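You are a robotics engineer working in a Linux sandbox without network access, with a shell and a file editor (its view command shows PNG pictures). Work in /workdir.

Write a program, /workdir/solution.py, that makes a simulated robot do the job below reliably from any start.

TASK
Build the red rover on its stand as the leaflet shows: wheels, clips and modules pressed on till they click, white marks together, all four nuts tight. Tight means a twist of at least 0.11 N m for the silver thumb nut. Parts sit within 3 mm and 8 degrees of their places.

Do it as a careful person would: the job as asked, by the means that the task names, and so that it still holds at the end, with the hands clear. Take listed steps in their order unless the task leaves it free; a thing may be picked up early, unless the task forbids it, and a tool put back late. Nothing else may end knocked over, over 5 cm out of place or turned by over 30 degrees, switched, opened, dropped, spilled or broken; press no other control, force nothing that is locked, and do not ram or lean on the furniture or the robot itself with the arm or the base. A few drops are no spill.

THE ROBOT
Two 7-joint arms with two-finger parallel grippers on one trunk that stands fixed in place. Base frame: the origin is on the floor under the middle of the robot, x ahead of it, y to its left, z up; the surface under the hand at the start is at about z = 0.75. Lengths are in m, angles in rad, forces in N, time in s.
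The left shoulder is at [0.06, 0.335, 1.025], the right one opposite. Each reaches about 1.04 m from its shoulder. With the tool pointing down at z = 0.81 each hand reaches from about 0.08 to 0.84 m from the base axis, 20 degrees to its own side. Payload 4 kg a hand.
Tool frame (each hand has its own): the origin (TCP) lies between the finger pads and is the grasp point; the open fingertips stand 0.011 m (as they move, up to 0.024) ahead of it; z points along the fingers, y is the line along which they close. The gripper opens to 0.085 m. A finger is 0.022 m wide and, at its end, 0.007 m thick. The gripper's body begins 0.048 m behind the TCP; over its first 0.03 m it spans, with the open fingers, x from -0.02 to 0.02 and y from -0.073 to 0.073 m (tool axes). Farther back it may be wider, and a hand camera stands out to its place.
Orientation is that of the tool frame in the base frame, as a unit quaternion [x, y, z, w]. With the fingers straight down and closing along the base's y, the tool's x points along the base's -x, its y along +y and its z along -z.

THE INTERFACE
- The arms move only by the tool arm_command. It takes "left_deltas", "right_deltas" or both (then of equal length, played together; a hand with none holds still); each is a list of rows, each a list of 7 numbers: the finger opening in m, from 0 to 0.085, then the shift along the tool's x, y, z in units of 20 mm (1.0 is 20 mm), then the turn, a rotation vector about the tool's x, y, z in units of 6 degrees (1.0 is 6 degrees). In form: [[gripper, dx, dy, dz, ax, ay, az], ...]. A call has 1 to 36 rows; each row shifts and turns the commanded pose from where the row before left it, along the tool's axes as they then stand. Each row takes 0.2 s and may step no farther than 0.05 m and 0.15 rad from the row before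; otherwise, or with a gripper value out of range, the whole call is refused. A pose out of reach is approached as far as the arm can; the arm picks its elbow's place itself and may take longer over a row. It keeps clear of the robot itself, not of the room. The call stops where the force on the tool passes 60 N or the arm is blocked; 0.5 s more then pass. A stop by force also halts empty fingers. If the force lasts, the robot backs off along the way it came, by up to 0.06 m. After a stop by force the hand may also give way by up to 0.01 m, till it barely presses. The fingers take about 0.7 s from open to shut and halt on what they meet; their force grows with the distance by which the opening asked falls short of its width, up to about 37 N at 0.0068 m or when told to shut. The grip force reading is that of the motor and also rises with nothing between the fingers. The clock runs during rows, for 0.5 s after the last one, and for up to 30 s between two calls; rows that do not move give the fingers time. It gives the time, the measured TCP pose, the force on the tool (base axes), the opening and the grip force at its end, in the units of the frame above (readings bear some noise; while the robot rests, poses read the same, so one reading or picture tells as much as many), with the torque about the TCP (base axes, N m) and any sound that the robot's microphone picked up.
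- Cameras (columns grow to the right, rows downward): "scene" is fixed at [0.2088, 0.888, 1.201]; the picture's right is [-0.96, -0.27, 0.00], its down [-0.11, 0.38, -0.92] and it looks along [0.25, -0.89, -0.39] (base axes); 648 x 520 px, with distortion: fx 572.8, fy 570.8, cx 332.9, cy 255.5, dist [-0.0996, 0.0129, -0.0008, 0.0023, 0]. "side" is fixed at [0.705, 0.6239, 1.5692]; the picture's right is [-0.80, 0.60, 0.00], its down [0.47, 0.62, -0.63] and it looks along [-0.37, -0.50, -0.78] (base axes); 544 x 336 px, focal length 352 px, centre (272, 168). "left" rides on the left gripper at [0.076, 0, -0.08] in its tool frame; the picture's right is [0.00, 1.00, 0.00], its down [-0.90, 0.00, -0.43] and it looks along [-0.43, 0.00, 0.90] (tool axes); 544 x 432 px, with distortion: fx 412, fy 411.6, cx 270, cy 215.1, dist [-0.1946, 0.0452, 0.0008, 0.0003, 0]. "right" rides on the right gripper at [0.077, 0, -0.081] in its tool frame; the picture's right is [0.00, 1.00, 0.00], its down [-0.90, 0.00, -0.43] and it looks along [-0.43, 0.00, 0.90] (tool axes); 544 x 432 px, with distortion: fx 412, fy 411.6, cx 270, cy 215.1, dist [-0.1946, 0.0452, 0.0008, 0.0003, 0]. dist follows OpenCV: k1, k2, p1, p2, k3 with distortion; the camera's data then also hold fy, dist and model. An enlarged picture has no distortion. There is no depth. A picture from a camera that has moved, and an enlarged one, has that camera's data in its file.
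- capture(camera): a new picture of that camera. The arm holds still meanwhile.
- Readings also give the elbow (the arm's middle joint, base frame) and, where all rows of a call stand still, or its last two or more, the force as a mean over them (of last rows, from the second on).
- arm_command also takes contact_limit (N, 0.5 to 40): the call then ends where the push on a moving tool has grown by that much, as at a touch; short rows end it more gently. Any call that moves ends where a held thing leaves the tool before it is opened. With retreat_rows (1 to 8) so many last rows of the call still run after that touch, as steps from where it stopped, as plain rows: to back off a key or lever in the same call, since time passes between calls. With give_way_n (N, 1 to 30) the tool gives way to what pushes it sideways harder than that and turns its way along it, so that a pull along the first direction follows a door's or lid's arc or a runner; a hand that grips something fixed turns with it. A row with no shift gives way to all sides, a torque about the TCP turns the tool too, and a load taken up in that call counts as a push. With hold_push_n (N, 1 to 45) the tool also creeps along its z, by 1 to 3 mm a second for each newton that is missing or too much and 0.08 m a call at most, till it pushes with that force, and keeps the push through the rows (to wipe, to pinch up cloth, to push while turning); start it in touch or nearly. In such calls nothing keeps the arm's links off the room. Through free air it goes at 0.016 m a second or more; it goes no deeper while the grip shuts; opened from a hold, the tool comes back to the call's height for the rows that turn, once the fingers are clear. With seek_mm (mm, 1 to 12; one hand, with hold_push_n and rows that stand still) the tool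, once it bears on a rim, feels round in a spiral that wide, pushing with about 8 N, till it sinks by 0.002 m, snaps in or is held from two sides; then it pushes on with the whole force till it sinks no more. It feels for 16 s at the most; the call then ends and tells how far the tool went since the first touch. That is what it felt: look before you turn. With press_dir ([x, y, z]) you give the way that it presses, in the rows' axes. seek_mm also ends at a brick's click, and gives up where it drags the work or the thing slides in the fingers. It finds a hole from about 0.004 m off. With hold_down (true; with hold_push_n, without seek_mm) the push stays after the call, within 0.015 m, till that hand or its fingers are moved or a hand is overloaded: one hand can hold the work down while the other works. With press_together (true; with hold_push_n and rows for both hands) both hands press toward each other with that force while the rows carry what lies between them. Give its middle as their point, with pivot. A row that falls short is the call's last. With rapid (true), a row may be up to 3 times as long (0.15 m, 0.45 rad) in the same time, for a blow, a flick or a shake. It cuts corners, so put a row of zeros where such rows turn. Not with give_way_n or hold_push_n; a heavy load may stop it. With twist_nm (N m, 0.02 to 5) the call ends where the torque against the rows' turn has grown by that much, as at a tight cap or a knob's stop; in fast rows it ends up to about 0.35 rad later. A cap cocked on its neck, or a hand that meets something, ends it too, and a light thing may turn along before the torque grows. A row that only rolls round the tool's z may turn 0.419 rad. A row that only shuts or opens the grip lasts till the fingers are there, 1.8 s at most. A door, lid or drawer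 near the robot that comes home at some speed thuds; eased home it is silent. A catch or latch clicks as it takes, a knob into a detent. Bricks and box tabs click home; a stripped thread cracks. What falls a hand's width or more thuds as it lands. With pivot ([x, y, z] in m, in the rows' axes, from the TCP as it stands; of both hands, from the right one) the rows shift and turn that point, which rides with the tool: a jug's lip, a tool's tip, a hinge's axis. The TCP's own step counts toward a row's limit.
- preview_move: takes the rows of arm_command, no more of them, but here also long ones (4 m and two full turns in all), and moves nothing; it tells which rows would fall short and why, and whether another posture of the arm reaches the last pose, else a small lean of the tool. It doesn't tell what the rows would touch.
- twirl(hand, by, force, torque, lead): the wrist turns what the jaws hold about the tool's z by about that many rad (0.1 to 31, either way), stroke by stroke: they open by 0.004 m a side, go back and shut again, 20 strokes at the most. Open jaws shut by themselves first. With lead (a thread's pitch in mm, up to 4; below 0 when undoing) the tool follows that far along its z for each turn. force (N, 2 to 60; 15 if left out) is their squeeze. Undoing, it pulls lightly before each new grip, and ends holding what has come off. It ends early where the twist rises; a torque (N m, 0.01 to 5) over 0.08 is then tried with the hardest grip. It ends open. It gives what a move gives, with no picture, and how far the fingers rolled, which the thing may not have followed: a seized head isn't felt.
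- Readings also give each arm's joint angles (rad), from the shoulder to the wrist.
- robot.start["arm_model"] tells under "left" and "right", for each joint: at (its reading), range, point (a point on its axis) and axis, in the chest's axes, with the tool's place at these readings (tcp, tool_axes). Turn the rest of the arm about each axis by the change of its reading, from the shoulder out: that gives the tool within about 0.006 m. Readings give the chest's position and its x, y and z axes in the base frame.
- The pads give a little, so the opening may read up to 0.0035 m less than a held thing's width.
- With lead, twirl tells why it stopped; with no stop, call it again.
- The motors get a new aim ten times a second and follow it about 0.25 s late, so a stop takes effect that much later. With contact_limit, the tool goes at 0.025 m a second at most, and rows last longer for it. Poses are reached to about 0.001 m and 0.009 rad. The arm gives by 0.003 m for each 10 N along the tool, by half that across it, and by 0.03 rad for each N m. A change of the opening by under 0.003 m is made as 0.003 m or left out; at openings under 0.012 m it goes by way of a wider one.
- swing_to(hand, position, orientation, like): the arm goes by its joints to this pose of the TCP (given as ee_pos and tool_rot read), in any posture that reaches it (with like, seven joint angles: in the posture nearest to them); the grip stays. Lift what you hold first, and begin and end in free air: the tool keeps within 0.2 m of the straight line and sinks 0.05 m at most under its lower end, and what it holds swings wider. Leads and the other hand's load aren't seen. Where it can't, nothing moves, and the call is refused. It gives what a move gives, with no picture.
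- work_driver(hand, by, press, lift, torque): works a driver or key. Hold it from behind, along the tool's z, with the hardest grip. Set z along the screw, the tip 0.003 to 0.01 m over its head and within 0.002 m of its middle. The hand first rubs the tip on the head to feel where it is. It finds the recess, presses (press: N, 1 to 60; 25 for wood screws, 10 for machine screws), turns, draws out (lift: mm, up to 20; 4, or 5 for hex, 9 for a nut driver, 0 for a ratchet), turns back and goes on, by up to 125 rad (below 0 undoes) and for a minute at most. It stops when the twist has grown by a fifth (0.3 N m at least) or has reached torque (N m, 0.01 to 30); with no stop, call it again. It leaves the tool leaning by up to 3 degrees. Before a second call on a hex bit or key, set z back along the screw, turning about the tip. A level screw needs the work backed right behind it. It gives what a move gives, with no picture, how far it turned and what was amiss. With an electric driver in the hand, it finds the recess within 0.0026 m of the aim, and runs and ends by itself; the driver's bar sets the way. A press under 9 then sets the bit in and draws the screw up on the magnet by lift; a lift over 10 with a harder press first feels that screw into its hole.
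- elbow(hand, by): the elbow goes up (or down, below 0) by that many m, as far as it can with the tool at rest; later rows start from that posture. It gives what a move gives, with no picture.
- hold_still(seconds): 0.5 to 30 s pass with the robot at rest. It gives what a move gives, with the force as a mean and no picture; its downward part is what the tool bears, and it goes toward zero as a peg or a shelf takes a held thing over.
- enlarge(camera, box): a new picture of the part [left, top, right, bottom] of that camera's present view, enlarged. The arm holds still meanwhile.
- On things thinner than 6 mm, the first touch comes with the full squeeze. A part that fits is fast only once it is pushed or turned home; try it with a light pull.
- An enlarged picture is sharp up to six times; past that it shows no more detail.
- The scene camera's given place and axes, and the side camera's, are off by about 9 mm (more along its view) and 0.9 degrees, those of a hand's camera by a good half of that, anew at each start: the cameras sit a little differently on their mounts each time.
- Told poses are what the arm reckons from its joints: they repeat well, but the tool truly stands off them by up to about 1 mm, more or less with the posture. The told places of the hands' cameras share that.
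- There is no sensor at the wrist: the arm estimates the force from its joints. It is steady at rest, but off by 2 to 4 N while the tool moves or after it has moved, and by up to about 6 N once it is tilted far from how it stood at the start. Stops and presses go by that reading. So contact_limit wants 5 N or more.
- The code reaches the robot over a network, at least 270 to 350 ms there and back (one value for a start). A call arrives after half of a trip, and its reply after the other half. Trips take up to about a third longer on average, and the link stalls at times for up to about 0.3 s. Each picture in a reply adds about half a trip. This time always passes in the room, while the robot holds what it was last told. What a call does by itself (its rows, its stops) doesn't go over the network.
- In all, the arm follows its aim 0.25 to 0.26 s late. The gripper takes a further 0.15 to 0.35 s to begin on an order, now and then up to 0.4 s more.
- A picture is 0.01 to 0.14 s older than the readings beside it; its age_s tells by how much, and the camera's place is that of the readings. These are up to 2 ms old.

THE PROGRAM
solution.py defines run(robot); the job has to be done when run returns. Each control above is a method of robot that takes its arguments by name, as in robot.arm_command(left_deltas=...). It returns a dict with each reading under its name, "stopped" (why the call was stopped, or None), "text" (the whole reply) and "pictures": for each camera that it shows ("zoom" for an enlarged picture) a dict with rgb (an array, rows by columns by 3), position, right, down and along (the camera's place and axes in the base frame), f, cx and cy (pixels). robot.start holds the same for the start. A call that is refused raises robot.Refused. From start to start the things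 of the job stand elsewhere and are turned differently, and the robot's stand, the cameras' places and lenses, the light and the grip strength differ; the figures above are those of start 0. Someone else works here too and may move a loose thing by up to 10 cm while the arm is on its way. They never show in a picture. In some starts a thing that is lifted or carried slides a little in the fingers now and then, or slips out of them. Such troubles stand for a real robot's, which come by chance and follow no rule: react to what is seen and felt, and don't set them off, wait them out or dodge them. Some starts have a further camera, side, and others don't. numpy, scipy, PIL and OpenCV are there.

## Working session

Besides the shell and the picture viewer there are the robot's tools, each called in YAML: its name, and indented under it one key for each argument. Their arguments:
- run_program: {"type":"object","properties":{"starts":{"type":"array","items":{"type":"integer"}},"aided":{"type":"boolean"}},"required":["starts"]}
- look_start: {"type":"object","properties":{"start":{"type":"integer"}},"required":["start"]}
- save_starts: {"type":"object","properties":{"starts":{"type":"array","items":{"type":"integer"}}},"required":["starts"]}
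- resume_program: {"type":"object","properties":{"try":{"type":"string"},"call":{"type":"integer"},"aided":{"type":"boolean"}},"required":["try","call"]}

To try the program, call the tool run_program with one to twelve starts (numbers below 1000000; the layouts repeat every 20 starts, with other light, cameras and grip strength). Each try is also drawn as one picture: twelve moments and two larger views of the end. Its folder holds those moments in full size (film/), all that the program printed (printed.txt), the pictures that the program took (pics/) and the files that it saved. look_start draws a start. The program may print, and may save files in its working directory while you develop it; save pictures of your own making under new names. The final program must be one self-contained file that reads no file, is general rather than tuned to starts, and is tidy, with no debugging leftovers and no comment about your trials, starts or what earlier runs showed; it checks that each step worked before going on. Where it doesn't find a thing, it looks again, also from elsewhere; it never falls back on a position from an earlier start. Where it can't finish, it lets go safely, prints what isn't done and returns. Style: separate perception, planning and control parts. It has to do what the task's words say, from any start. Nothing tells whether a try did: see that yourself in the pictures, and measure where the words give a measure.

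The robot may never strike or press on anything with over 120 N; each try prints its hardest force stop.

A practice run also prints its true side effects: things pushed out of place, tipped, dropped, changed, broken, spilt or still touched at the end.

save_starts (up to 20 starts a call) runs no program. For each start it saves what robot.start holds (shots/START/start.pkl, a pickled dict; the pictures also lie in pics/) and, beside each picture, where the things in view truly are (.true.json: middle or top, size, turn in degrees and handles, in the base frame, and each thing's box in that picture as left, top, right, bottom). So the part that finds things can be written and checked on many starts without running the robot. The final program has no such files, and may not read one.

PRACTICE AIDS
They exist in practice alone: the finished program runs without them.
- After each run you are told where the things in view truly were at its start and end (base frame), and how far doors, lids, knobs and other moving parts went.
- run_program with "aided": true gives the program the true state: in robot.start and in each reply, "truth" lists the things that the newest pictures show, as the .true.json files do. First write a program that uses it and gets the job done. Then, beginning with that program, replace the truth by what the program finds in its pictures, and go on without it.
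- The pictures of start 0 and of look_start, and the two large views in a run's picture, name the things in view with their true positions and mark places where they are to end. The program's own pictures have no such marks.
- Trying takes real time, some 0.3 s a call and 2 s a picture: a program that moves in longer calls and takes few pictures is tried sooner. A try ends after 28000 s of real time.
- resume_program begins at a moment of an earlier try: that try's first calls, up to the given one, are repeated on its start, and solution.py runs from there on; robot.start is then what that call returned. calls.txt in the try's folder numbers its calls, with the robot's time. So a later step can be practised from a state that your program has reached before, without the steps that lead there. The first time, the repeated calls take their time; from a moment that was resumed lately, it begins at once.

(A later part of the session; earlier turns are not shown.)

```bash
cd /workdir && cat src/d_search.py
```

```text
from c_vision import *


# ======================================================================================
# Perception: finding things on the bench
# ======================================================================================

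LEVEL_FIT = spread([0.01, 0.01, 0.3 * MM], [0.003, 0.003, 0.3])
TILTED_FIT = spread([0.01, 0.01, 0.005], [0.2, 0.2, 0.3])
BELIEVED, SURE = 0.3, 0.45


@dataclass(eq=False)
class Part:
    kind: Kind
    T: np.ndarray = None
    seat: Seat = None
    held: bool = False
    sought: bool = False
    clicked: bool = False
    last_seen: np.ndarray = None
    failed_grips: list = field(default_factory=list)

    @property
    def middle(self):
        return apply(self.T, self.kind.solid.middle)

    def lose(self):
        if self.T is not None:
            self.last_seen, self.T = self.middle, None

    def take(self):
        self.lose()
        self.held = True

    def put(self, T):
        self.T, self.held, self.sought = T, False, False

    def grudges(self, grips):
        """An extra cost for the grips that are like those which have failed on this part."""
        return sum(1.5 * ((grips.poses[:, :3, :3] * failed[:3, :3]).sum((1, 2)) > 2.9) for failed in self.failed_grips)


class Bench:
    """What is known to stand on the bench, and where."""

    def __init__(self, chassis):
        self.chassis = self.tray = chassis
        self.leaflet = None
        self.parts = [Part(kind) for kind, count in KIT.items() for _ in range(count)]
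        self.letdowns = []

    def ground(self, points):
        """The height of the tray's floor or the bench under these points."""
        local = np.abs(apply(inv(self.tray), points)[..., :2])
        return self.tray[2, 3] + MM * np.where((local < np.array(TRAY_HALF) * MM).all(-1), TRAY_LEVEL, BENCH_LEVEL)

    def fixtures(self):
        return [(CHASSIS, self.chassis), *((solid, self.tray) for solid in TRAY),
                *([] if self.leaflet is None else [(LEAFLET, self.leaflet)]),
                *((part.kind.solid, part.T) for part in self.parts if part.seat)]

    def loose(self, but=None):
        return [part for part in self.parts if part.T is not None and not part.seat and part is not but]

    def things(self, but=None):
        """All solids but the given part's, as (solid, pose) pairs."""
        everything = self.fixtures() + [(part.kind.solid, part.T) for part in self.loose()]
        return [(solid, T) for solid, T in everything if but is None or T is not but.T]

    def top(self):
        """The rover's uppermost plate, as a (solid, pose) pair."""
        decks = [(DECK.solid, part.T) for part in self.parts if part.seat and part.kind is DECK]
        return decks[0] if decks else (CHASSIS, self.chassis)

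    def shift_tray(self, motion):
        """Move the tray with all that is on it."""
        for part in self.parts:
            if part.seat or (part.T is not None and self.off_tray(part.middle) == 0):
                part.T = motion @ part.T
        self.chassis = self.tray = motion @ self.chassis

    def off_tray(self, point):
        return np.linalg.norm(np.maximum(np.abs(apply(inv(self.tray), point)[:2]) - np.array(TRAY_HALF) * MM, 0))

    def doubt(self, kind, T):
        """How much less a find counts for lying far out, or where a close look has shown no such part."""
        middle = apply(T, kind.solid.middle)
        return (0.12 * ramp(self.off_tray(middle), 0.09, 0.2)
                + 0.08 * sum(other is kind and np.linalg.norm(middle - point) < 0.012 for other, point in self.letdowns))

    def filling(self, seat):
        return next((part for part in self.parts if part.seat is seat), None)

    def place_of(self, seat):
        """The pose that a part is to have in this seat."""
        base = self.filling(seat.on).T @ inv(seat.on.T) if seat.on else self.chassis
        return base @ seat.T

    def nearest_place(self, seat, T):
        """Of the part's like turns in this seat, the one that is nearest to T."""
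        return min(self.place_of(seat) @ seat.kind.twins, key=lambda place: gap_between(place, T)[1])

    def has_entered(self, seat, T):
        """Whether a part at T stands in this seat, if only some of the way."""
        place, way = self.nearest_place(seat, T), self.chassis[:3, :3] @ seat.way
        rest = place[:3, 3] - T[:3, 3]
        return np.linalg.norm(cross(rest, way)) < 4 * MM and rest @ way < seat.depth + MM and gap_between(place, T)[1] < 0.35

    def lattice(self, step):
        """Points on the ground all over the place where parts may lie."""
        xs, ys = np.arange(-0.35 + step / 2, 0.19, step), np.arange(-0.595 + step / 2, 0.595, step)
        points = apply(self.tray, np.stack(np.meshgrid(xs, ys, 0, indexing="ij"), -1)[:, :, 0])
        points[..., 2] = self.ground(points)
        return points

    def lies_level(self, kind, T):
        """The pose laid flat on the ground, if nothing is near that could prop the part up; else None."""
        rest = min(kind.rests, key=lambda rest: kind.tipped(T, rest))
        up = min((rest @ twin for twin in kind.twins), key=lambda R: -R[2, :3] @ T[2, :3])[2, :3]
        if not kind.fold and abs(up[2]) < 0.99:
            up = np.r_[unit(T[2, :2] + 1e-9) * np.linalg.norm(up[:2]), up[2]]
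        R = Rotation.align_vectors([Z], [T[:3, :3] @ up])[0].as_matrix() @ T[:3, :3]
        middle = apply(T, kind.solid.middle)
        flat = pose(middle - R @ kind.solid.middle, R)
        flat[2, 3] += self.ground(middle) - apply(flat, kind.solid.vertices)[:, 2].min()
        lifted = shifted(flat, 0.5 * MM * Z)
        propped = np.ptp(self.ground(apply(flat, kind.solid.vertices))) > 0 or any(
            clearance(kind.solid, lifted, solid, where, MM) < 0.5 * MM for solid, where in self.fixtures())
        return None if propped or kind.tipped(T, rest) > 0.2 or abs(flat[2, 3] - T[2, 3]) > 0.005 else flat


class Terrain:
    """The height of the ground and the other things on a millimetre grid round a part that lies about at T."""

    TIPS = [rot(angle * DEG * Z) @ X for angle in range(0, 360, 20)]

    def __init__(self, solid, T, bench, others):
        middle, reach = apply(T, solid.middle), solid.radius + 8 * MM
        self.solid, self.corner = solid, middle[:2] - reach
        xs, ys = (np.arange(low, low + 2 * reach, MM) for low in self.corner)
        self.heights = np.float32(bench.ground(np.stack(np.meshgrid(xs, ys, 0, indexing="ij"), -1)[:, :, 0]))
        for other, where in others:
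            if other.box_distance(apply(inv(where), [middle]))[0] < reach:
                self.heights = np.maximum(self.heights, other.tops(where, xs, ys))
        self.cloud = solid.skin(max(2 * MM, solid.radius / 25))

    def least_height(self, points, heights):
        cells = np.clip(np.round((points[..., :2] - self.corner) / MM).astype(int), 0, np.array(heights.shape) - 1)
        return (points[..., 2] - heights[cells[..., 0], cells[..., 1]]).min(-1)

    def let_down(self, T):
        """The pose in which the part comes to rest from T."""
        middle, R = apply(T, self.solid.middle), T[:3, :3]
        for step in np.repeat([5, 2.5, 1], 4) * DEG:
            turns = np.array([R] + [rot(step * axis) @ R for axis in self.TIPS])
            falls = self.least_height(middle + (self.cloud - self.solid.middle) @ turns.transpose(0, 2, 1), self.heights)
            R = turns[np.argmax(falls - 1e-5 * (np.arange(len(turns)) > 0))]
        return pose(middle - falls.max() * Z - R @ self.solid.middle, R)

    def misfit(self, T):
        """How far the part would float or be sunk in at T."""
        points, window = apply(T, self.cloud), np.ones((5, 5))
        return max(0, self.least_height(points, cv2.dilate(self.heights, window)),
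                   -self.least_height(points, cv2.erode(self.heights, window)))


def paint_map(views, paint, points, others=()):
    """The mean share of a paint at each point, over the views that show the point."""
    flat = points.reshape(-1, 3)
    total, count = np.zeros((2, len(flat)), np.float32)
    for view in views:
        pixels = view.project(flat)
        shown = np.flatnonzero(view.inside(pixels))
        share = view.paints[paint][tuple(np.round(pixels[shown]).astype(int).T[::-1])] / 255
        painted = share > 0.1
        seen = np.ones(len(shown), bool)
        seen[painted] = ~view.hidden(flat[shown[painted]], others, slack=-0.02)
        total[shown] += share * seen
        count[shown] += 1
    return (total / np.maximum(count, 1)).reshape(points.shape[:-1])


def peaks(scores, apart, least, most):
    """Indices of the highest local maxima that lie so many cells apart."""
    scores = scores.astype(np.float32)
    tops = np.argwhere((scores >= cv2.dilate(scores, np.ones((2 * apart + 1,) * 2))) & (scores > least))
    return [tuple(top) for top in tops[np.argsort(-scores[tuple(tops.T)])][:most]]


def best_views(views, solid, T, others, most):
    """The views that show a solid at about this place largest and with the least in the way."""
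    middle = apply(T, solid.middle)
    probes = middle + min(solid.radius, 0.05) * np.array([0 * X, X, -X, Y, -Y])
    near = [view for view in views if view.inside(view.project(probes)).sum() >= 3]
    worths = [view.shows(probes, others).mean() ** 3 * view.scale(middle) * unit(view.eye - middle)[2] for view in near]
    return [near[i] for i in np.argsort(worths)[::-1][:most] if worths[i] > 0.15 * max(worths)]


def sweep(solid, T, view, offsets):
    """How well a view bears out a solid at each of these level offsets from T."""
    outline = outline_of(solid, T, view, most=70)
    if len(outline.points) < 12:
        return np.zeros(offsets.shape[:-1])
    level = offsets[..., :2].astype(np.float32)

    def slopes(points):
        return np.stack([view.project(points + 5e-3 * axis) - view.project(points - 5e-3 * axis) for axis in (X, Y)]) / 1e-2

    middle = apply(T, solid.middle)
    drift = (view.project(middle + offsets) - view.project(middle) + 0.5).astype(np.float32)

    def gather(maps, layers, world):
        pixels, skew = view.project(world).astype(np.float32), (slopes(world) - slopes(middle[None])).astype(np.float32)
        u, v = (np.clip((level @ skew[..., k] + pixels[:, k] + drift[..., k, None]).astype(np.int32), 0, view.size[k] - 1)
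                for k in (0, 1))
        return maps.ravel()[(layers * view.size[1] + v) * view.size[0] + u] * np.float32(1 / 255)

    world, _, normals = outline.project(T, view)
    bins = np.round(np.arctan2(normals[:, 1], normals[:, 0]) / math.pi * EDGE_BINS).astype(int) % EDGE_BINS
    scores = gather(view.edge_maps, bins, world) @ (outline.weights / outline.weights.sum())
    points, paints, _ = face_points(solid, T, view, across=7)
    if len(points):
        scores = scores * (0.25 + 0.75 * gather(view.paints, paints, apply(T, points)).mean(-1))
    return scores


def guesses(solid, poses, views, radius, pixel):
    """Slide each pose over the level, as far as `radius`: (score, pose) at the best places."""
    line = np.arange(-math.ceil(radius / pixel), math.ceil(radius / pixel) + 1) * pixel
    offsets = np.stack(np.meshgrid(line, line, 0), -1)[:, :, 0]
    found = []
    for T in poses:
        scores = np.mean([sweep(solid, T, view.coarse(T[:3, 3], pixel), offsets) for view in views], 0)
        found += [(scores[at], shifted(T, offsets[at])) for at in peaks(scores, 4, 0.05, 3)]
    return found


def best_of(fits):
    """The (score, pose) pair with the highest score."""
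    return max(fits, key=lambda pair: pair[0], default=(0, None))


def distinct(found, solid, most):
    """The best of the (score, pose) pairs that are not much alike."""
    kept = []
    for score, T in sorted(found, key=lambda pair: -pair[0]):
        corners = apply(T, [solid.low, solid.high])
        if all(np.abs(corners - apply(other, [solid.low, solid.high])).max() > 0.3 * solid.radius for _, other in kept):
            kept.append((score, T))
            if len(kept) == most:
                break
    return kept


def red_spot(views):
    """Roughly where the red chassis stands: the reddest patch of its size on the bench."""
    step = 0.005
    points = np.stack(np.meshgrid(np.arange(0.15, 0.9, step), np.arange(-0.6, 0.6, step), 0.78, indexing="ij"), -1)[:, :, 0]
    shares = paint_map(views, RED, points)
    scores = cv2.GaussianBlur(shares, (0, 0), 0.045 / step) - cv2.GaussianBlur(shares, (0, 0), 0.12 / step)
    return points[np.unravel_index(scores.argmax(), scores.shape)]


def find_chassis(view, middle):
    poses = [pose(middle, rot(yaw * Z)) for yaw in np.arange(0, 360, 6) * DEG]
    fits = [fit_pose(CHASSIS, T, [view], spread(0.02, [0.01, 0.01, 0.2]), 0.008)
            for _, T in distinct(guesses(CHASSIS, poses, [view], 0.07, 0.003), CHASSIS, 4)]
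    return best_of((support(CHASSIS, T, view)[0], T) for T in fits)


def find_leaflet(views, bench):
    """The leaflet's pose: it stands behind the tray and faces the robot."""
    foot = bench.tray @ pose([-0.2, 0, BENCH_LEVEL * MM])
    views = best_views(views, LEAFLET_SHEET, foot, (), 5)
    poses = [foot @ pose([0, y, 0], rot(yaw * Z)) for yaw in np.arange(-16, 17, 2) * DEG for y in (-0.12, 0, 0.12)]
    fits = [fit_pose(LEAFLET_SHEET, T, views, LEVEL_FIT, 0.012)
            for _, T in distinct(guesses(LEAFLET_SHEET, poses, views[:2], 0.07, 0.005), LEAFLET_SHEET, 3)]
    return best_of((joint_support(LEAFLET_SHEET, T, views), T) for T in fits)


def settle(kind, T, views, bench, others, reach):
    """Fit a part that lies about at T to the views: (support, pose)."""
    def fitted(start, prior, *reaches):
        for length in reaches:
            start = fit_pose(kind.solid, start, views, prior, length, others, most=200)
        return start

    flat = bench.lies_level(kind, T)
    fits = [] if flat is None else [fitted(flat, LEVEL_FIT, reach)]
    if fits and bench.lies_level(kind, fits[0]) is not None:
        return joint_support(kind.solid, fits[0], views, others), fits[0]
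    terrain = Terrain(kind.solid, T, bench, bench.things())
    fits += [fitted(start, TILTED_FIT, reach, reach / 2) for start in (T, terrain.let_down(T))]
    doubts = [0.3 * ramp(terrain.misfit(T), 3 * MM, 7 * MM) + 0.04 * (T is not fits[0] or flat is None) for T in fits]
    return best_of((joint_support(kind.solid, T, views, others) - doubt, T) for T, doubt in zip(fits, doubts))


def beside(T):
    """Poses round T, for a fit that may have stuck next to the true one."""
    return [shifted(T, rot(angle * DEG * Z) @ X * 4 * MM) for angle in range(0, 360, 60)]


def likely_spots(kind, views, bench, others, centre, radius):
    """Points on the ground where a part of this kind may lie, and how far round them to look."""
    if kind.paint in HUES:
        step, reach = 0.004, 0.018
        points = bench.lattice(step)
        shares = paint_map(views, kind.paint, points + (0.026 if kind is DECK else 0.014) * Z, others)
        shares = cv2.GaussianBlur(shares, (0, 0), min(kind.solid.radius, 0.035) / 4 / step)
        spots = [points[at] for at in peaks(shares, 4, 0.04, 10)]
    else:
        reach = 0.036
        spots = bench.lattice(0.07).swapaxes(0, 1).reshape(-1, 3)
    return [spot for spot in spots if np.linalg.norm((spot - centre)[:2]) < radius + reach], reach


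def overlaps(solid, T, other, where):
    """Whether two placed solids would have to be in the same place."""
    middle = apply(inv(where) @ T, [solid.middle])
    return (clearance(solid, T, other, where, MM) < -2 * MM or other.distance(middle)[0] < 0
            or np.linalg.norm(middle - other.middle) < 0.8 * (solid.high - solid.low).min())


def apart(fits, solid, others, most):
    """The best of the (score, pose) pairs that overlap neither each other nor the other things."""
    kept = []
    for score, T in sorted(fits, key=lambda pair: -pair[0]):
        taken = others + [(solid, other) for _, other in kept]
        if len(kept) < most and not any(overlaps(solid, T, *other) for other in taken):
            kept.append((score, T))
    return kept


def find_parts(kind, count, views, bench, centre=None, radius=1.0, any_rest=False):
    """Up to `count` parts of a kind, other than those already known: (support, pose) pairs."""
    solid, others = kind.solid, bench.things()
    tall = [(other, T) for other, T in others if other not in TRAY]
    pixel = max(solid.radius / (30 if kind is DECK else 16), 1.2 * MM)
    rests = kind.rests if any_rest else kind.rests[:len(kind.ups)]
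    poses = [T for rest in rests for T in kind.turns_of(rest, min(15 * DEG, 3.2 * pixel / solid.radius))]
    spots, reach = likely_spots(kind, views, bench, tall, bench.tray[:3, 3] if centre is None else centre, radius)
    found = []
    for spot in spots:
        spot = spot + (0.008 * Z if kind is DECK else 0)
        seeing = best_views(views, solid, shifted(poses[0], spot), tall, 2 if len(poses) > 4 else 4)
        if seeing:
            found += distinct(guesses(solid, [shifted(T, spot) for T in poses], seeing, reach, pixel), solid, 5)

    def judged(T):
        seeing = best_views(views, solid, T, tall, 4)
        score, T = settle(kind, T, seeing, bench, tall, 2.5 * pixel) if seeing else (0, T)
        return score - bench.doubt(kind, T), T

    fits, kept, candidates = [], [], distinct(found, solid, 12 + 12 * count)
    while candidates and (len(kept) < count or kept[-1][0] < SURE):
        fits += [judged(T) for _, T in candidates[:6 + 2 * count]]
        kept, candidates = apart(fits, solid, tall, count), candidates[6 + 2 * count:]
    return apart(fits + [judged(start) for _, T in kept for start in beside(T)], solid, tall, count)


def sight(kind, T, view, bench, others):
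    """Fit a part that should lie at T, or else the other way round, to a close picture: (support, pose)."""
    def fitted(start):
        flat = bench.lies_level(kind, start)
        prior = spread(1.5 * MM, 0.06) if flat is None else spread([3 * MM, 3 * MM, 0.5 * MM], [0.003, 0.003, 0.1])
        found = fit_pose(kind.solid, start if flat is None else flat, [view], prior, 3 * MM, others)
        return support(kind.solid, found, view, others)[0], found

    score, found = fitted(T)
    rivals = [found, *beside(T), *([found @ turn(math.pi * Z)] if kind.fold == 1 and found[2, 2] > 0.9 else [])]
    rival, elsewhere = best_of(map(fitted, rivals))
    return (rival, elsewhere) if rival > score + 0.02 else (score, found)


def sight_held(kind, T, view, tool):
    """Fit a part in the fingers, between which it can only slide and turn: (support, pose).

    It is taken to have stayed at T unless the picture clearly says otherwise.
    """
    def edge_length(where):
        return outline_of(kind.shaded, where, view, most=4000).weights.sum() + 1

    def fitted(start, slide, angle, reach):
        prior = spread([slide, 0.4 * MM, slide], [0.012, angle, 0.012], tool[:3, :3])
        found = fit_pose(kind.shaded, start, [view], prior, reach)
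        return support(kind.shaded, found, view)[0] * min(1, 1.1 * edge_length(found) / edge_length(T)), found

    score, steady = fitted(T, 0.6 * MM, 0.03, 2 * MM)
    middle = apply(T, kind.solid.middle)
    if score > SURE and np.linalg.norm(apply(steady, kind.solid.middle) - middle) < MM:
        return score, steady
    slides = [shifted(T, -drop * Z) for drop in np.arange(0, 13, 3) * MM]
    starts = [pose(tool[:3, 3], rot(angle * DEG * tool[:3, 1])) @ shifted(slid, -tool[:3, 3])
              for slid in slides for angle in (0, -10, 10, -22, 22)]
    best, moved = best_of(fitted(start, 2 * MM, 0.1, 2.5 * MM) for start in starts)
    return (best, moved) if best > max(score + 0.05, BELIEVED) else (score, steady)


def seen_in_seat(seat, views, bench, others, raised=0.0):
    """Fit a part to the views in its seat, or so far out of it: (support, pose)."""
    start = shifted(bench.place_of(seat), -raised * bench.chassis[:3, :3] @ seat.way)
    T = fit_pose(seat.kind.solid, start, views, spread(MM, 0.02), 2.5 * MM, others)
    return joint_support(seat.kind.shaded, T, views, others), T


def slide_of(solid, T, views, others):
    """The level motion by which a solid has left T, if the views clearly show one."""
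    fitted, prior = T, spread([0.005, 0.005, 0.8 * MM], [0.002, 0.002, 0.006])
    for reach in (7 * MM, 2 * MM):
        fitted = fit_pose(solid, fitted, views, prior, reach, others, most=600)
    motion = pose(fitted[:3, 3] * (1, 1, 0), rot(wrap(heading(fitted) - heading(T)) * Z)) @ pose(T[:3, 3] * (-1, -1, 0))
    slid = np.linalg.norm(apply(motion @ T, solid.vertices) - apply(T, solid.vertices), axis=1).max()
    clear = joint_support(solid, fitted, views, others) > max(BELIEVED, joint_support(solid, T, views, others) + 0.08)
    return motion if clear and slid > 2 * MM else np.eye(4)


def tray_motion(views, bench):
    solid, T = bench.top()
    return slide_of(solid, T, views, [(other, where) for other, where in bench.things() if other is not solid])


def seen_seat(seat, goal, view, bench, in_hand):
    """The goal of a part, shifted to where this picture shows its seat to be."""
    def all_but(T):
        return [(solid, where) for solid, where in bench.things() if where is not T or solid in TRAY] + in_hand

    nominal = bench.nearest_place(seat, goal)
    motion = goal @ inv(nominal)
    solid, T = bench.top()
    motion = slide_of(solid, motion @ T, [view], all_but(T)) @ motion
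    base = bench.filling(seat.on) if seat.on else None
    solid, T = (base.kind.solid, base.T) if base else (CHASSIS, bench.chassis)
    return fit_pose(solid, motion @ T, [view], spread(0.8 * MM, 0.003), 2 * MM, all_but(T), most=600) @ inv(T) @ nominal
```

```bash
cd /workdir && cat src/e_kinematics.py src/g_arm.py
```

```text
from d_search import *


# ======================================================================================
# Planning: reach and routes
# ======================================================================================

DOWN = np.diag([-1.0, 1.0, -1.0])
ROW_SHIFT, ROW_TURN = 0.04, 0.13


def upright_tool(yaw, tilt=0.0):
    """Fingers down, leaning by `tilt` the way that the hand's camera looks, which is `yaw`."""
    return rot(yaw * Z) @ rot(-tilt * Y) @ DOWN


def backed_off(T, distance):
    return shifted(T, -distance * T[:3, 2])


def straight(A, B, shift=ROW_SHIFT, angle=ROW_TURN):
    """Poses from A (left out) to B."""
    twist = twist_between(A, B)
    count = max(1, math.ceil(np.linalg.norm(twist[:3]) / shift), math.ceil(np.linalg.norm(twist[3:]) / angle))
    return [nudged(A, twist * (i + 1) / count) for i in range(count)]


class Chain:
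    """The kinematics of one arm, worked for many postures at once."""

    EASY = np.array([0, 0.5, 0, 1.4, 0, 1.2, 0])
    SWIVEL, ROLL = 2, 6

    def __init__(self, model, chest):
        self.at, self.limits = np.array(model["at"]), np.array(model["range"])
        self.limits[3, 0], self.limits[5, 0] = 0.25, 0.1
        self.points = apply(chest, model["point"])
        self.side = np.sign(self.points[0, 1])
        self.axes = np.array([unit(chest[:3, :3] @ axis) for axis in model["axis"]])
        self.skews = np.array([np.cross(np.eye(3), axis) for axis in self.axes])
        u, _, vt = np.linalg.svd(np.transpose(model["tool_axes"]))
        self.tool = chest @ pose(model["tcp"], u @ vt)

    def forward(self, q):
        """Tool poses, and a point and the axis of each joint."""
        angles = (np.atleast_2d(q) - self.at)[..., None, None]
        turns = np.eye(3) + np.sin(angles) * self.skews + (1 - np.cos(angles)) * (self.skews @ self.skews)
        R, t = np.eye(3), np.zeros(3)
        points, axes = np.empty((2, len(angles), 7, 3))
        for j in range(7):
            points[:, j], axes[:, j] = R @ self.points[j] + t, R @ self.axes[j]
            R = R @ turns[:, j]
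            t = points[:, j] - R @ self.points[j]
        T = np.tile(np.eye(4), (len(angles), 1, 1))
        T[:, :3, :3], T[:, :3, 3] = R @ self.tool[:3, :3], R @ self.tool[:3, 3] + t
        return T, points, axes

    def solve(self, goals):
        """Elbow-up postures for these tool poses, and their strain (inf where out of reach)."""
        goals = np.reshape(goals, (-1, 4, 4))
        q = np.tile(self.EASY, (len(goals), 1))
        for _ in range(22):
            T, points, axes = self.forward(q)
            error = np.c_[goals[:, :3, 3] - T[:, :3, 3], 0.3 * cross(T[:, :3, 2], goals[:, :3, 2])]
            swings = axes - (axes * T[:, None, :3, 2]).sum(2, keepdims=True) * T[:, None, :3, 2]
            J = np.concatenate([cross(axes, T[:, None, :3, 3] - points), 0.3 * swings], 2)
            J[:, [self.SWIVEL, self.ROLL]] = 0
            step = np.linalg.solve(J @ J.transpose(0, 2, 1) + 2e-4 * np.eye(7), J @ error[..., None])[..., 0]
            q = np.clip(q + step / np.maximum(1, np.abs(step).max(1) / 0.45)[:, None], *self.limits.T)
        T, points, axes = self.forward(q)
        q[:, self.ROLL] = np.arctan2((cross(T[:, :3, 0], goals[:, :3, 0]) * axes[:, self.ROLL]).sum(1),
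                                     (T[:, :3, 0] * goals[:, :3, 0]).sum(1))
        room = np.minimum(q - self.limits[:, 0], self.limits[:, 1] - q)
        ahead, across = points[:, 5, 0], -self.side * points[:, 5, 1]
        strain = (ramp(room, 0.55, 0.1) ** 2).sum(1) + ramp(ahead, 0.22, 0.14) + ramp(across, 0.1, 0.36)
        usable = (np.linalg.norm(error, axis=1) < 0.002) & (room.min(1) > 0.1) & (ahead > 0.14) & (across < 0.36)
        return q, np.where(usable, strain, np.inf)

    def sweep(self, q_from, q_to):
        """Tool poses on the way by the joints from one posture to another."""
        change = q_to - q_from
        count = 2 + int(np.abs(change) @ [35, 35, 20, 28, 14, 18, 7])
        return self.forward(q_from + np.linspace(0, 1, count)[:, None] * change)[0]


@functools.lru_cache(200)
def stamp(solid, pose_bytes):
    """The first cell that a placed solid covers on a millimetre grid, and its heights from there on."""
    T = np.frombuffer(pose_bytes).reshape(4, 4)
    cells = apply(T, solid.vertices)[:, :2] / MM
    low, high = np.floor(cells.min(0)).astype(int), np.ceil(cells.max(0)).astype(int)
    return low, solid.tops(T, *(np.arange(a, b + 1) * MM for a, b in zip(low, high)))


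class Relief:
    """The height of things on a millimetre grid, widened by each of several margins.

    What clears the relief at some pose also clears it all the way straight up from there.
    """

    MARGINS = np.array([0, 1, 2, 4, 7, 12])
    KERNELS = [cv2.getStructuringElement(shape, (3, 3)) for shape in (cv2.MORPH_CROSS, cv2.MORPH_RECT)]

    def __init__(self, things, floor=-1.0):
        stamps = [stamp(solid, np.ascontiguousarray(T).tobytes()) for solid, T in things]
        border = self.MARGINS[-1] + 1
        self.corner = np.min([low for low, _ in stamps], 0) - border
        self.size = np.max([low + tops.shape for low, tops in stamps], 0) + border - self.corner
        heights = np.full(self.size, floor, np.float32)
        for low, tops in stamps:
            i, j = low - self.corner
            patch = heights[i:i + tops.shape[0], j:j + tops.shape[1]]
            np.maximum(patch, tops, out=patch)
        self.layers = [heights]
        for margin in range(1, border):
            heights = cv2.dilate(heights, self.KERNELS[margin % 2]) + np.float32(MM)
            if margin in self.MARGINS:
                self.layers.append(heights)

    def room(self, cloud, poses):
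        """For each pose of a cloud of points, the widest margin that it keeps (mm); -1 if it keeps none."""
        poses, cloud = np.float32(poses).reshape(-1, 4, 4), np.float32(cloud.T)
        rooms = np.full(len(poses), self.MARGINS[-1])
        for first in range(0, len(poses), 64):
            world = poses[first:first + 64, :3, :3] @ cloud + poses[first:first + 64, :3, 3:]
            i, j = (np.clip(world[:, k] * 1000 + np.float32(0.5 - self.corner[k]), 0, self.size[k] - 1).astype(np.int32)
                    for k in (0, 1))
            cells, z = (i * int(self.size[1]) + j).ravel(), world[:, 2].ravel()
            close = np.flatnonzero(z <= self.layers[-1].ravel()[cells])
            for layer, kept in zip(self.layers[::-1], [*self.MARGINS[-2::-1], -1]):
                close = close[z[close] <= layer.ravel()[cells[close]]]
                rooms[first + close // cloud.shape[1]] = kept
        return rooms

    def hand_room(self, opening, tools):
        """The same for the hand, whose body is given a wider berth than its fingers."""
        rooms = self.room(finger_cloud(round(opening / MM)), tools)
        left = rooms >= 0
        body = self.room(BODY_CLOUD, np.reshape(tools, (-1, 4, 4))[left])
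        rooms[left] = np.minimum(rooms[left], np.where(body < self.MARGINS[-1], body - 3, body))
        return rooms


@functools.cache
def finger_cloud(opening_mm):
    solid = fingers(opening_mm)
    fine = solid.skin(2.5 * MM)
    return np.vstack([solid.skin(6 * MM), fine[fine[:, 2] > solid.high[2] - 8 * MM]])


BODY_CLOUD = np.vstack([PALM.skin(10 * MM), WRIST.skin(22 * MM)])


def route(chain, A, q_from, B, relief, opening, load):
    """Poses, the first over A and the last over B, between which the arm can swing clear of everything."""
    lowest, q_here = min(A[2, 3], B[2, 3]), chain.solve(A)[0][0]
    options = itertools.product((0, 0.015, 0.03, 0.05, 0.075, 0.1, 0.14, 0.19, 0.25),
                                ((1, True), (2, True), (2, False), (4, True), (4, False)))
    for rise, (legs, direct) in sorted(options, key=lambda option: option[0] + 0.035 * option[1][0]):
        ends = np.array([shifted(T, max(0, lowest + rise - T[2, 3]) * Z) for T in (A, B)])
        (q_first, q_last), strain = chain.solve(ends)
        q_first = q_from + wrap(q_first - q_here)
        stops = chain.forward(np.linspace(q_first, q_last, legs + 1))[0]
        axes = slice(0 if direct else 2, 3)
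        stops[:, axes, 3] = np.linspace(*ends[:, axes, 3], legs + 1)
        stops[[0, -1]] = ends
        postures, strain = chain.solve(stops)
        postures[0] = q_first
        if not np.isfinite(strain[int(np.allclose(ends[0], A)):]).all():
            continue
        sweeps = [chain.sweep(a, b) for a, b in zip(postures, postures[1:])]
        if all(swept[:, 2, 3].min() > swept[[0, -1], 2, 3].min() - 0.04 and relief.hand_room(opening, swept).min() >= 12
               and (load is None or relief.room(load, swept).min() >= 12) for swept in sweeps):
            return list(stops)
    return None


def viewpoints(chain, target, distance, yaw, slant):
    """Reachable tool poses whose camera faces the target, those nearest to the wanted view first."""
    askew = math.acos(CAMERA_IN_TOOL[2, 2])
    poses, costs = [], []
    for swing, lean in itertools.product(np.arange(-180, 180, 15) * DEG, np.array([0, -12, 12, 24, 36]) * DEG):
        R = upright_tool(yaw + swing, slant + lean - askew)
        poses.append(pose(target - R @ (CAMERA_IN_TOOL[:3, 3] + distance * CAMERA_IN_TOOL[:3, 2]), R))
        costs.append(abs(swing) + 2 * abs(lean))
    costs = costs + chain.solve(poses)[1]
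    return [poses[i] for i in np.argsort(costs) if np.isfinite(costs[i])]
from f_grips import *


# ======================================================================================
# Control: one arm and its camera
# ======================================================================================

class Setback(Exception):
    """A step did not go as planned."""


class Refusal(Setback):
    """The robot would not take a command."""


class Slipped(Setback):
    """The part has left the fingers."""


@dataclass
class Load:
    """A part in the fingers, its pose in the tool frame and the width by which it is held."""
    part: Part
    T: np.ndarray
    width: float


class Arm:
    LONGEST_CALL = 36

    def __init__(self, robot, side):
        self.robot, self.side = robot, side
        self.outward = Y if side == "left" else -Y
        start = robot.start
        self.chain = Chain(start["arm_model"][side], pose(start["chest position"], np.transpose(start["chest axes"])))
        self.correction, self.bias = np.eye(4), np.zeros(3)
        self.opening, self.load, self.parked = FULLY_OPEN, None, False
        self.clicked = self.popped = False
        self.note(start)

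    def note(self, reply):
        """Take in the readings of a reply; returns why its call was stopped, or None."""
        self.reply = reply
        self.T = pose(self.reading("ee_pos") + self.bias, Rotation.from_quat(self.reading("tool_rot")).as_matrix())
        self.q, self.width = self.reading("joint angles"), float(self.reading("grip_width"))
        self.clicked |= bool(re.search(r"heard:.*(snap|click)", reply["text"]))
        self.popped |= bool(re.search(r"heard:.*pop", reply["text"]))
        if self.load and self.width < self.load.width - 6 * MM:
            raise Slipped(f"the {self.load.part.kind.name} has left the fingers")
        return reply["stopped"]

    def reading(self, name):
        return np.array(self.reply[f"{self.side}_{name}"])

    @property
    def span(self):
        """How far apart the fingers truly stand."""
        return self.load.width if self.load else min(self.width, FULLY_OPEN)

    def command(self, control, **arguments):
        try:
            return self.note(getattr(self.robot, control)(**arguments))
        except self.robot.Refused as refusal:
            raise Refusal(f"{control} was refused for the {self.side} arm: {refusal}") from None

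    def play(self, rows, **options):
        return self.command("arm_command", **{f"{self.side}_deltas": rows}, **options)

    def move(self, *goals, **options):
        """Go straight through these poses; returns why it was stopped, or None."""
        path = [T for A, B in zip([self.T, *goals], goals) for T in straight(A, B)]
        steps = [inv(A) @ B for A, B in zip([self.T, *path], path)]
        rows = [[self.opening, *(step[:3, 3] / 0.02).tolist(), *(rotvec(step) / (6 * DEG)).tolist()] for step in steps]
        for first in range(0, len(rows), self.LONGEST_CALL):
            if self.play(rows[first:first + self.LONGEST_CALL], **options):
                break
        return self.reply["stopped"]

    def rise(self, height):
        return self.move(shifted(self.T, height * Z))

    def stay(self, count=1, **options):
        return self.play([[self.opening, 0, 0, 0, 0, 0, 0]] * count, **options)

    def rest(self, seconds=0.5):
        self.command("hold_still", seconds=seconds)

    def relax(self):
        """Stop pushing: make the pose that the hand has the one that it aims at."""
        self.swing(self.T, self.q, splits=0)

    def set_fingers(self, opening):
        if abs(opening - self.opening) > 1e-4:
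            self.opening = float(opening)
            self.stay()

    def press(self, way, force, count, **options):
        """Push along a direction of the base frame with this force for so many rows."""
        return self.stay(count, hold_push_n=force, press_dir=(way @ self.T[:3, :3]).tolist(), **options)

    def twirl(self, **how):
        """Turn what is between the fingers; returns why that ended, or None, and how far they have rolled."""
        stopped = self.command("twirl", hand=self.side, **how)
        self.opening = min(self.width, FULLY_OPEN)
        rolled = re.search(r"fingers rolled: *(-?[\d.]+)", self.reply["text"])
        return stopped, float(rolled[1]) if rolled else 0.0

    def unload(self):
        """Take the held part to be lying where the hand has it; returns the part."""
        load, self.load = self.load, None
        load.part.put(self.T @ load.T)
        return load.part

    def swing(self, goal, posture, splits=2):
        """Go by the joints, in halves where the whole way is refused."""
        try:
            return self.command("swing_to", hand=self.side, position=(goal[:3, 3] - self.bias).tolist(),
                                orientation=Rotation.from_matrix(goal[:3, :3]).as_quat().tolist(), like=posture.tolist())
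        except Refusal:
            if not splits:
                raise
        halfway = (self.q + posture) / 2
        return (self.swing(shifted(self.chain.forward(halfway)[0][0], self.bias), halfway, splits - 1)
                or self.swing(goal, posture, splits - 1))

    def solids(self, T=None):
        """The hand as (solid, pose) pairs, as it stands or at T."""
        return [(solid, self.T if T is None else T) for solid in (fingers(round(self.span / MM)), PALM, WRIST)]

    def way_to(self, goal, relief):
        load = apply(self.load.T, self.load.part.kind.solid.skin(5 * MM)) if self.load else None
        return route(self.chain, self.T, self.q, goal, relief, self.span, load)

    def travel(self, goal, relief, stops=None):
        """Go to a pose over the top of everything."""
        stops = stops or self.way_to(goal, relief)
        if not stops:
            raise Setback(f"the {self.side} arm has no free way")
        self.parked = False
        stopped = ((not np.allclose(stops[0], self.T) and self.move(stops[0]))
                   or any(self.swing(stop, self.chain.solve(stop)[0][0]) for stop in stops[1:])
                   or (not np.allclose(stops[-1], goal) and self.move(goal)))
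        if stopped:
            raise Setback(f"the {self.side} arm was stopped on its way: {self.reply['stopped']}")

    def capture(self):
        self.rest()
        picture = self.robot.capture(camera=self.side)["pictures"][self.side]
        self.T[:3, :3] = (View(picture).told @ inv(CAMERA_IN_TOOL))[:3, :3]
        return View(picture, apply(self.T, CAMERA_IN_TOOL[:3, 3]), self.correction, self.solids()[:1])
```

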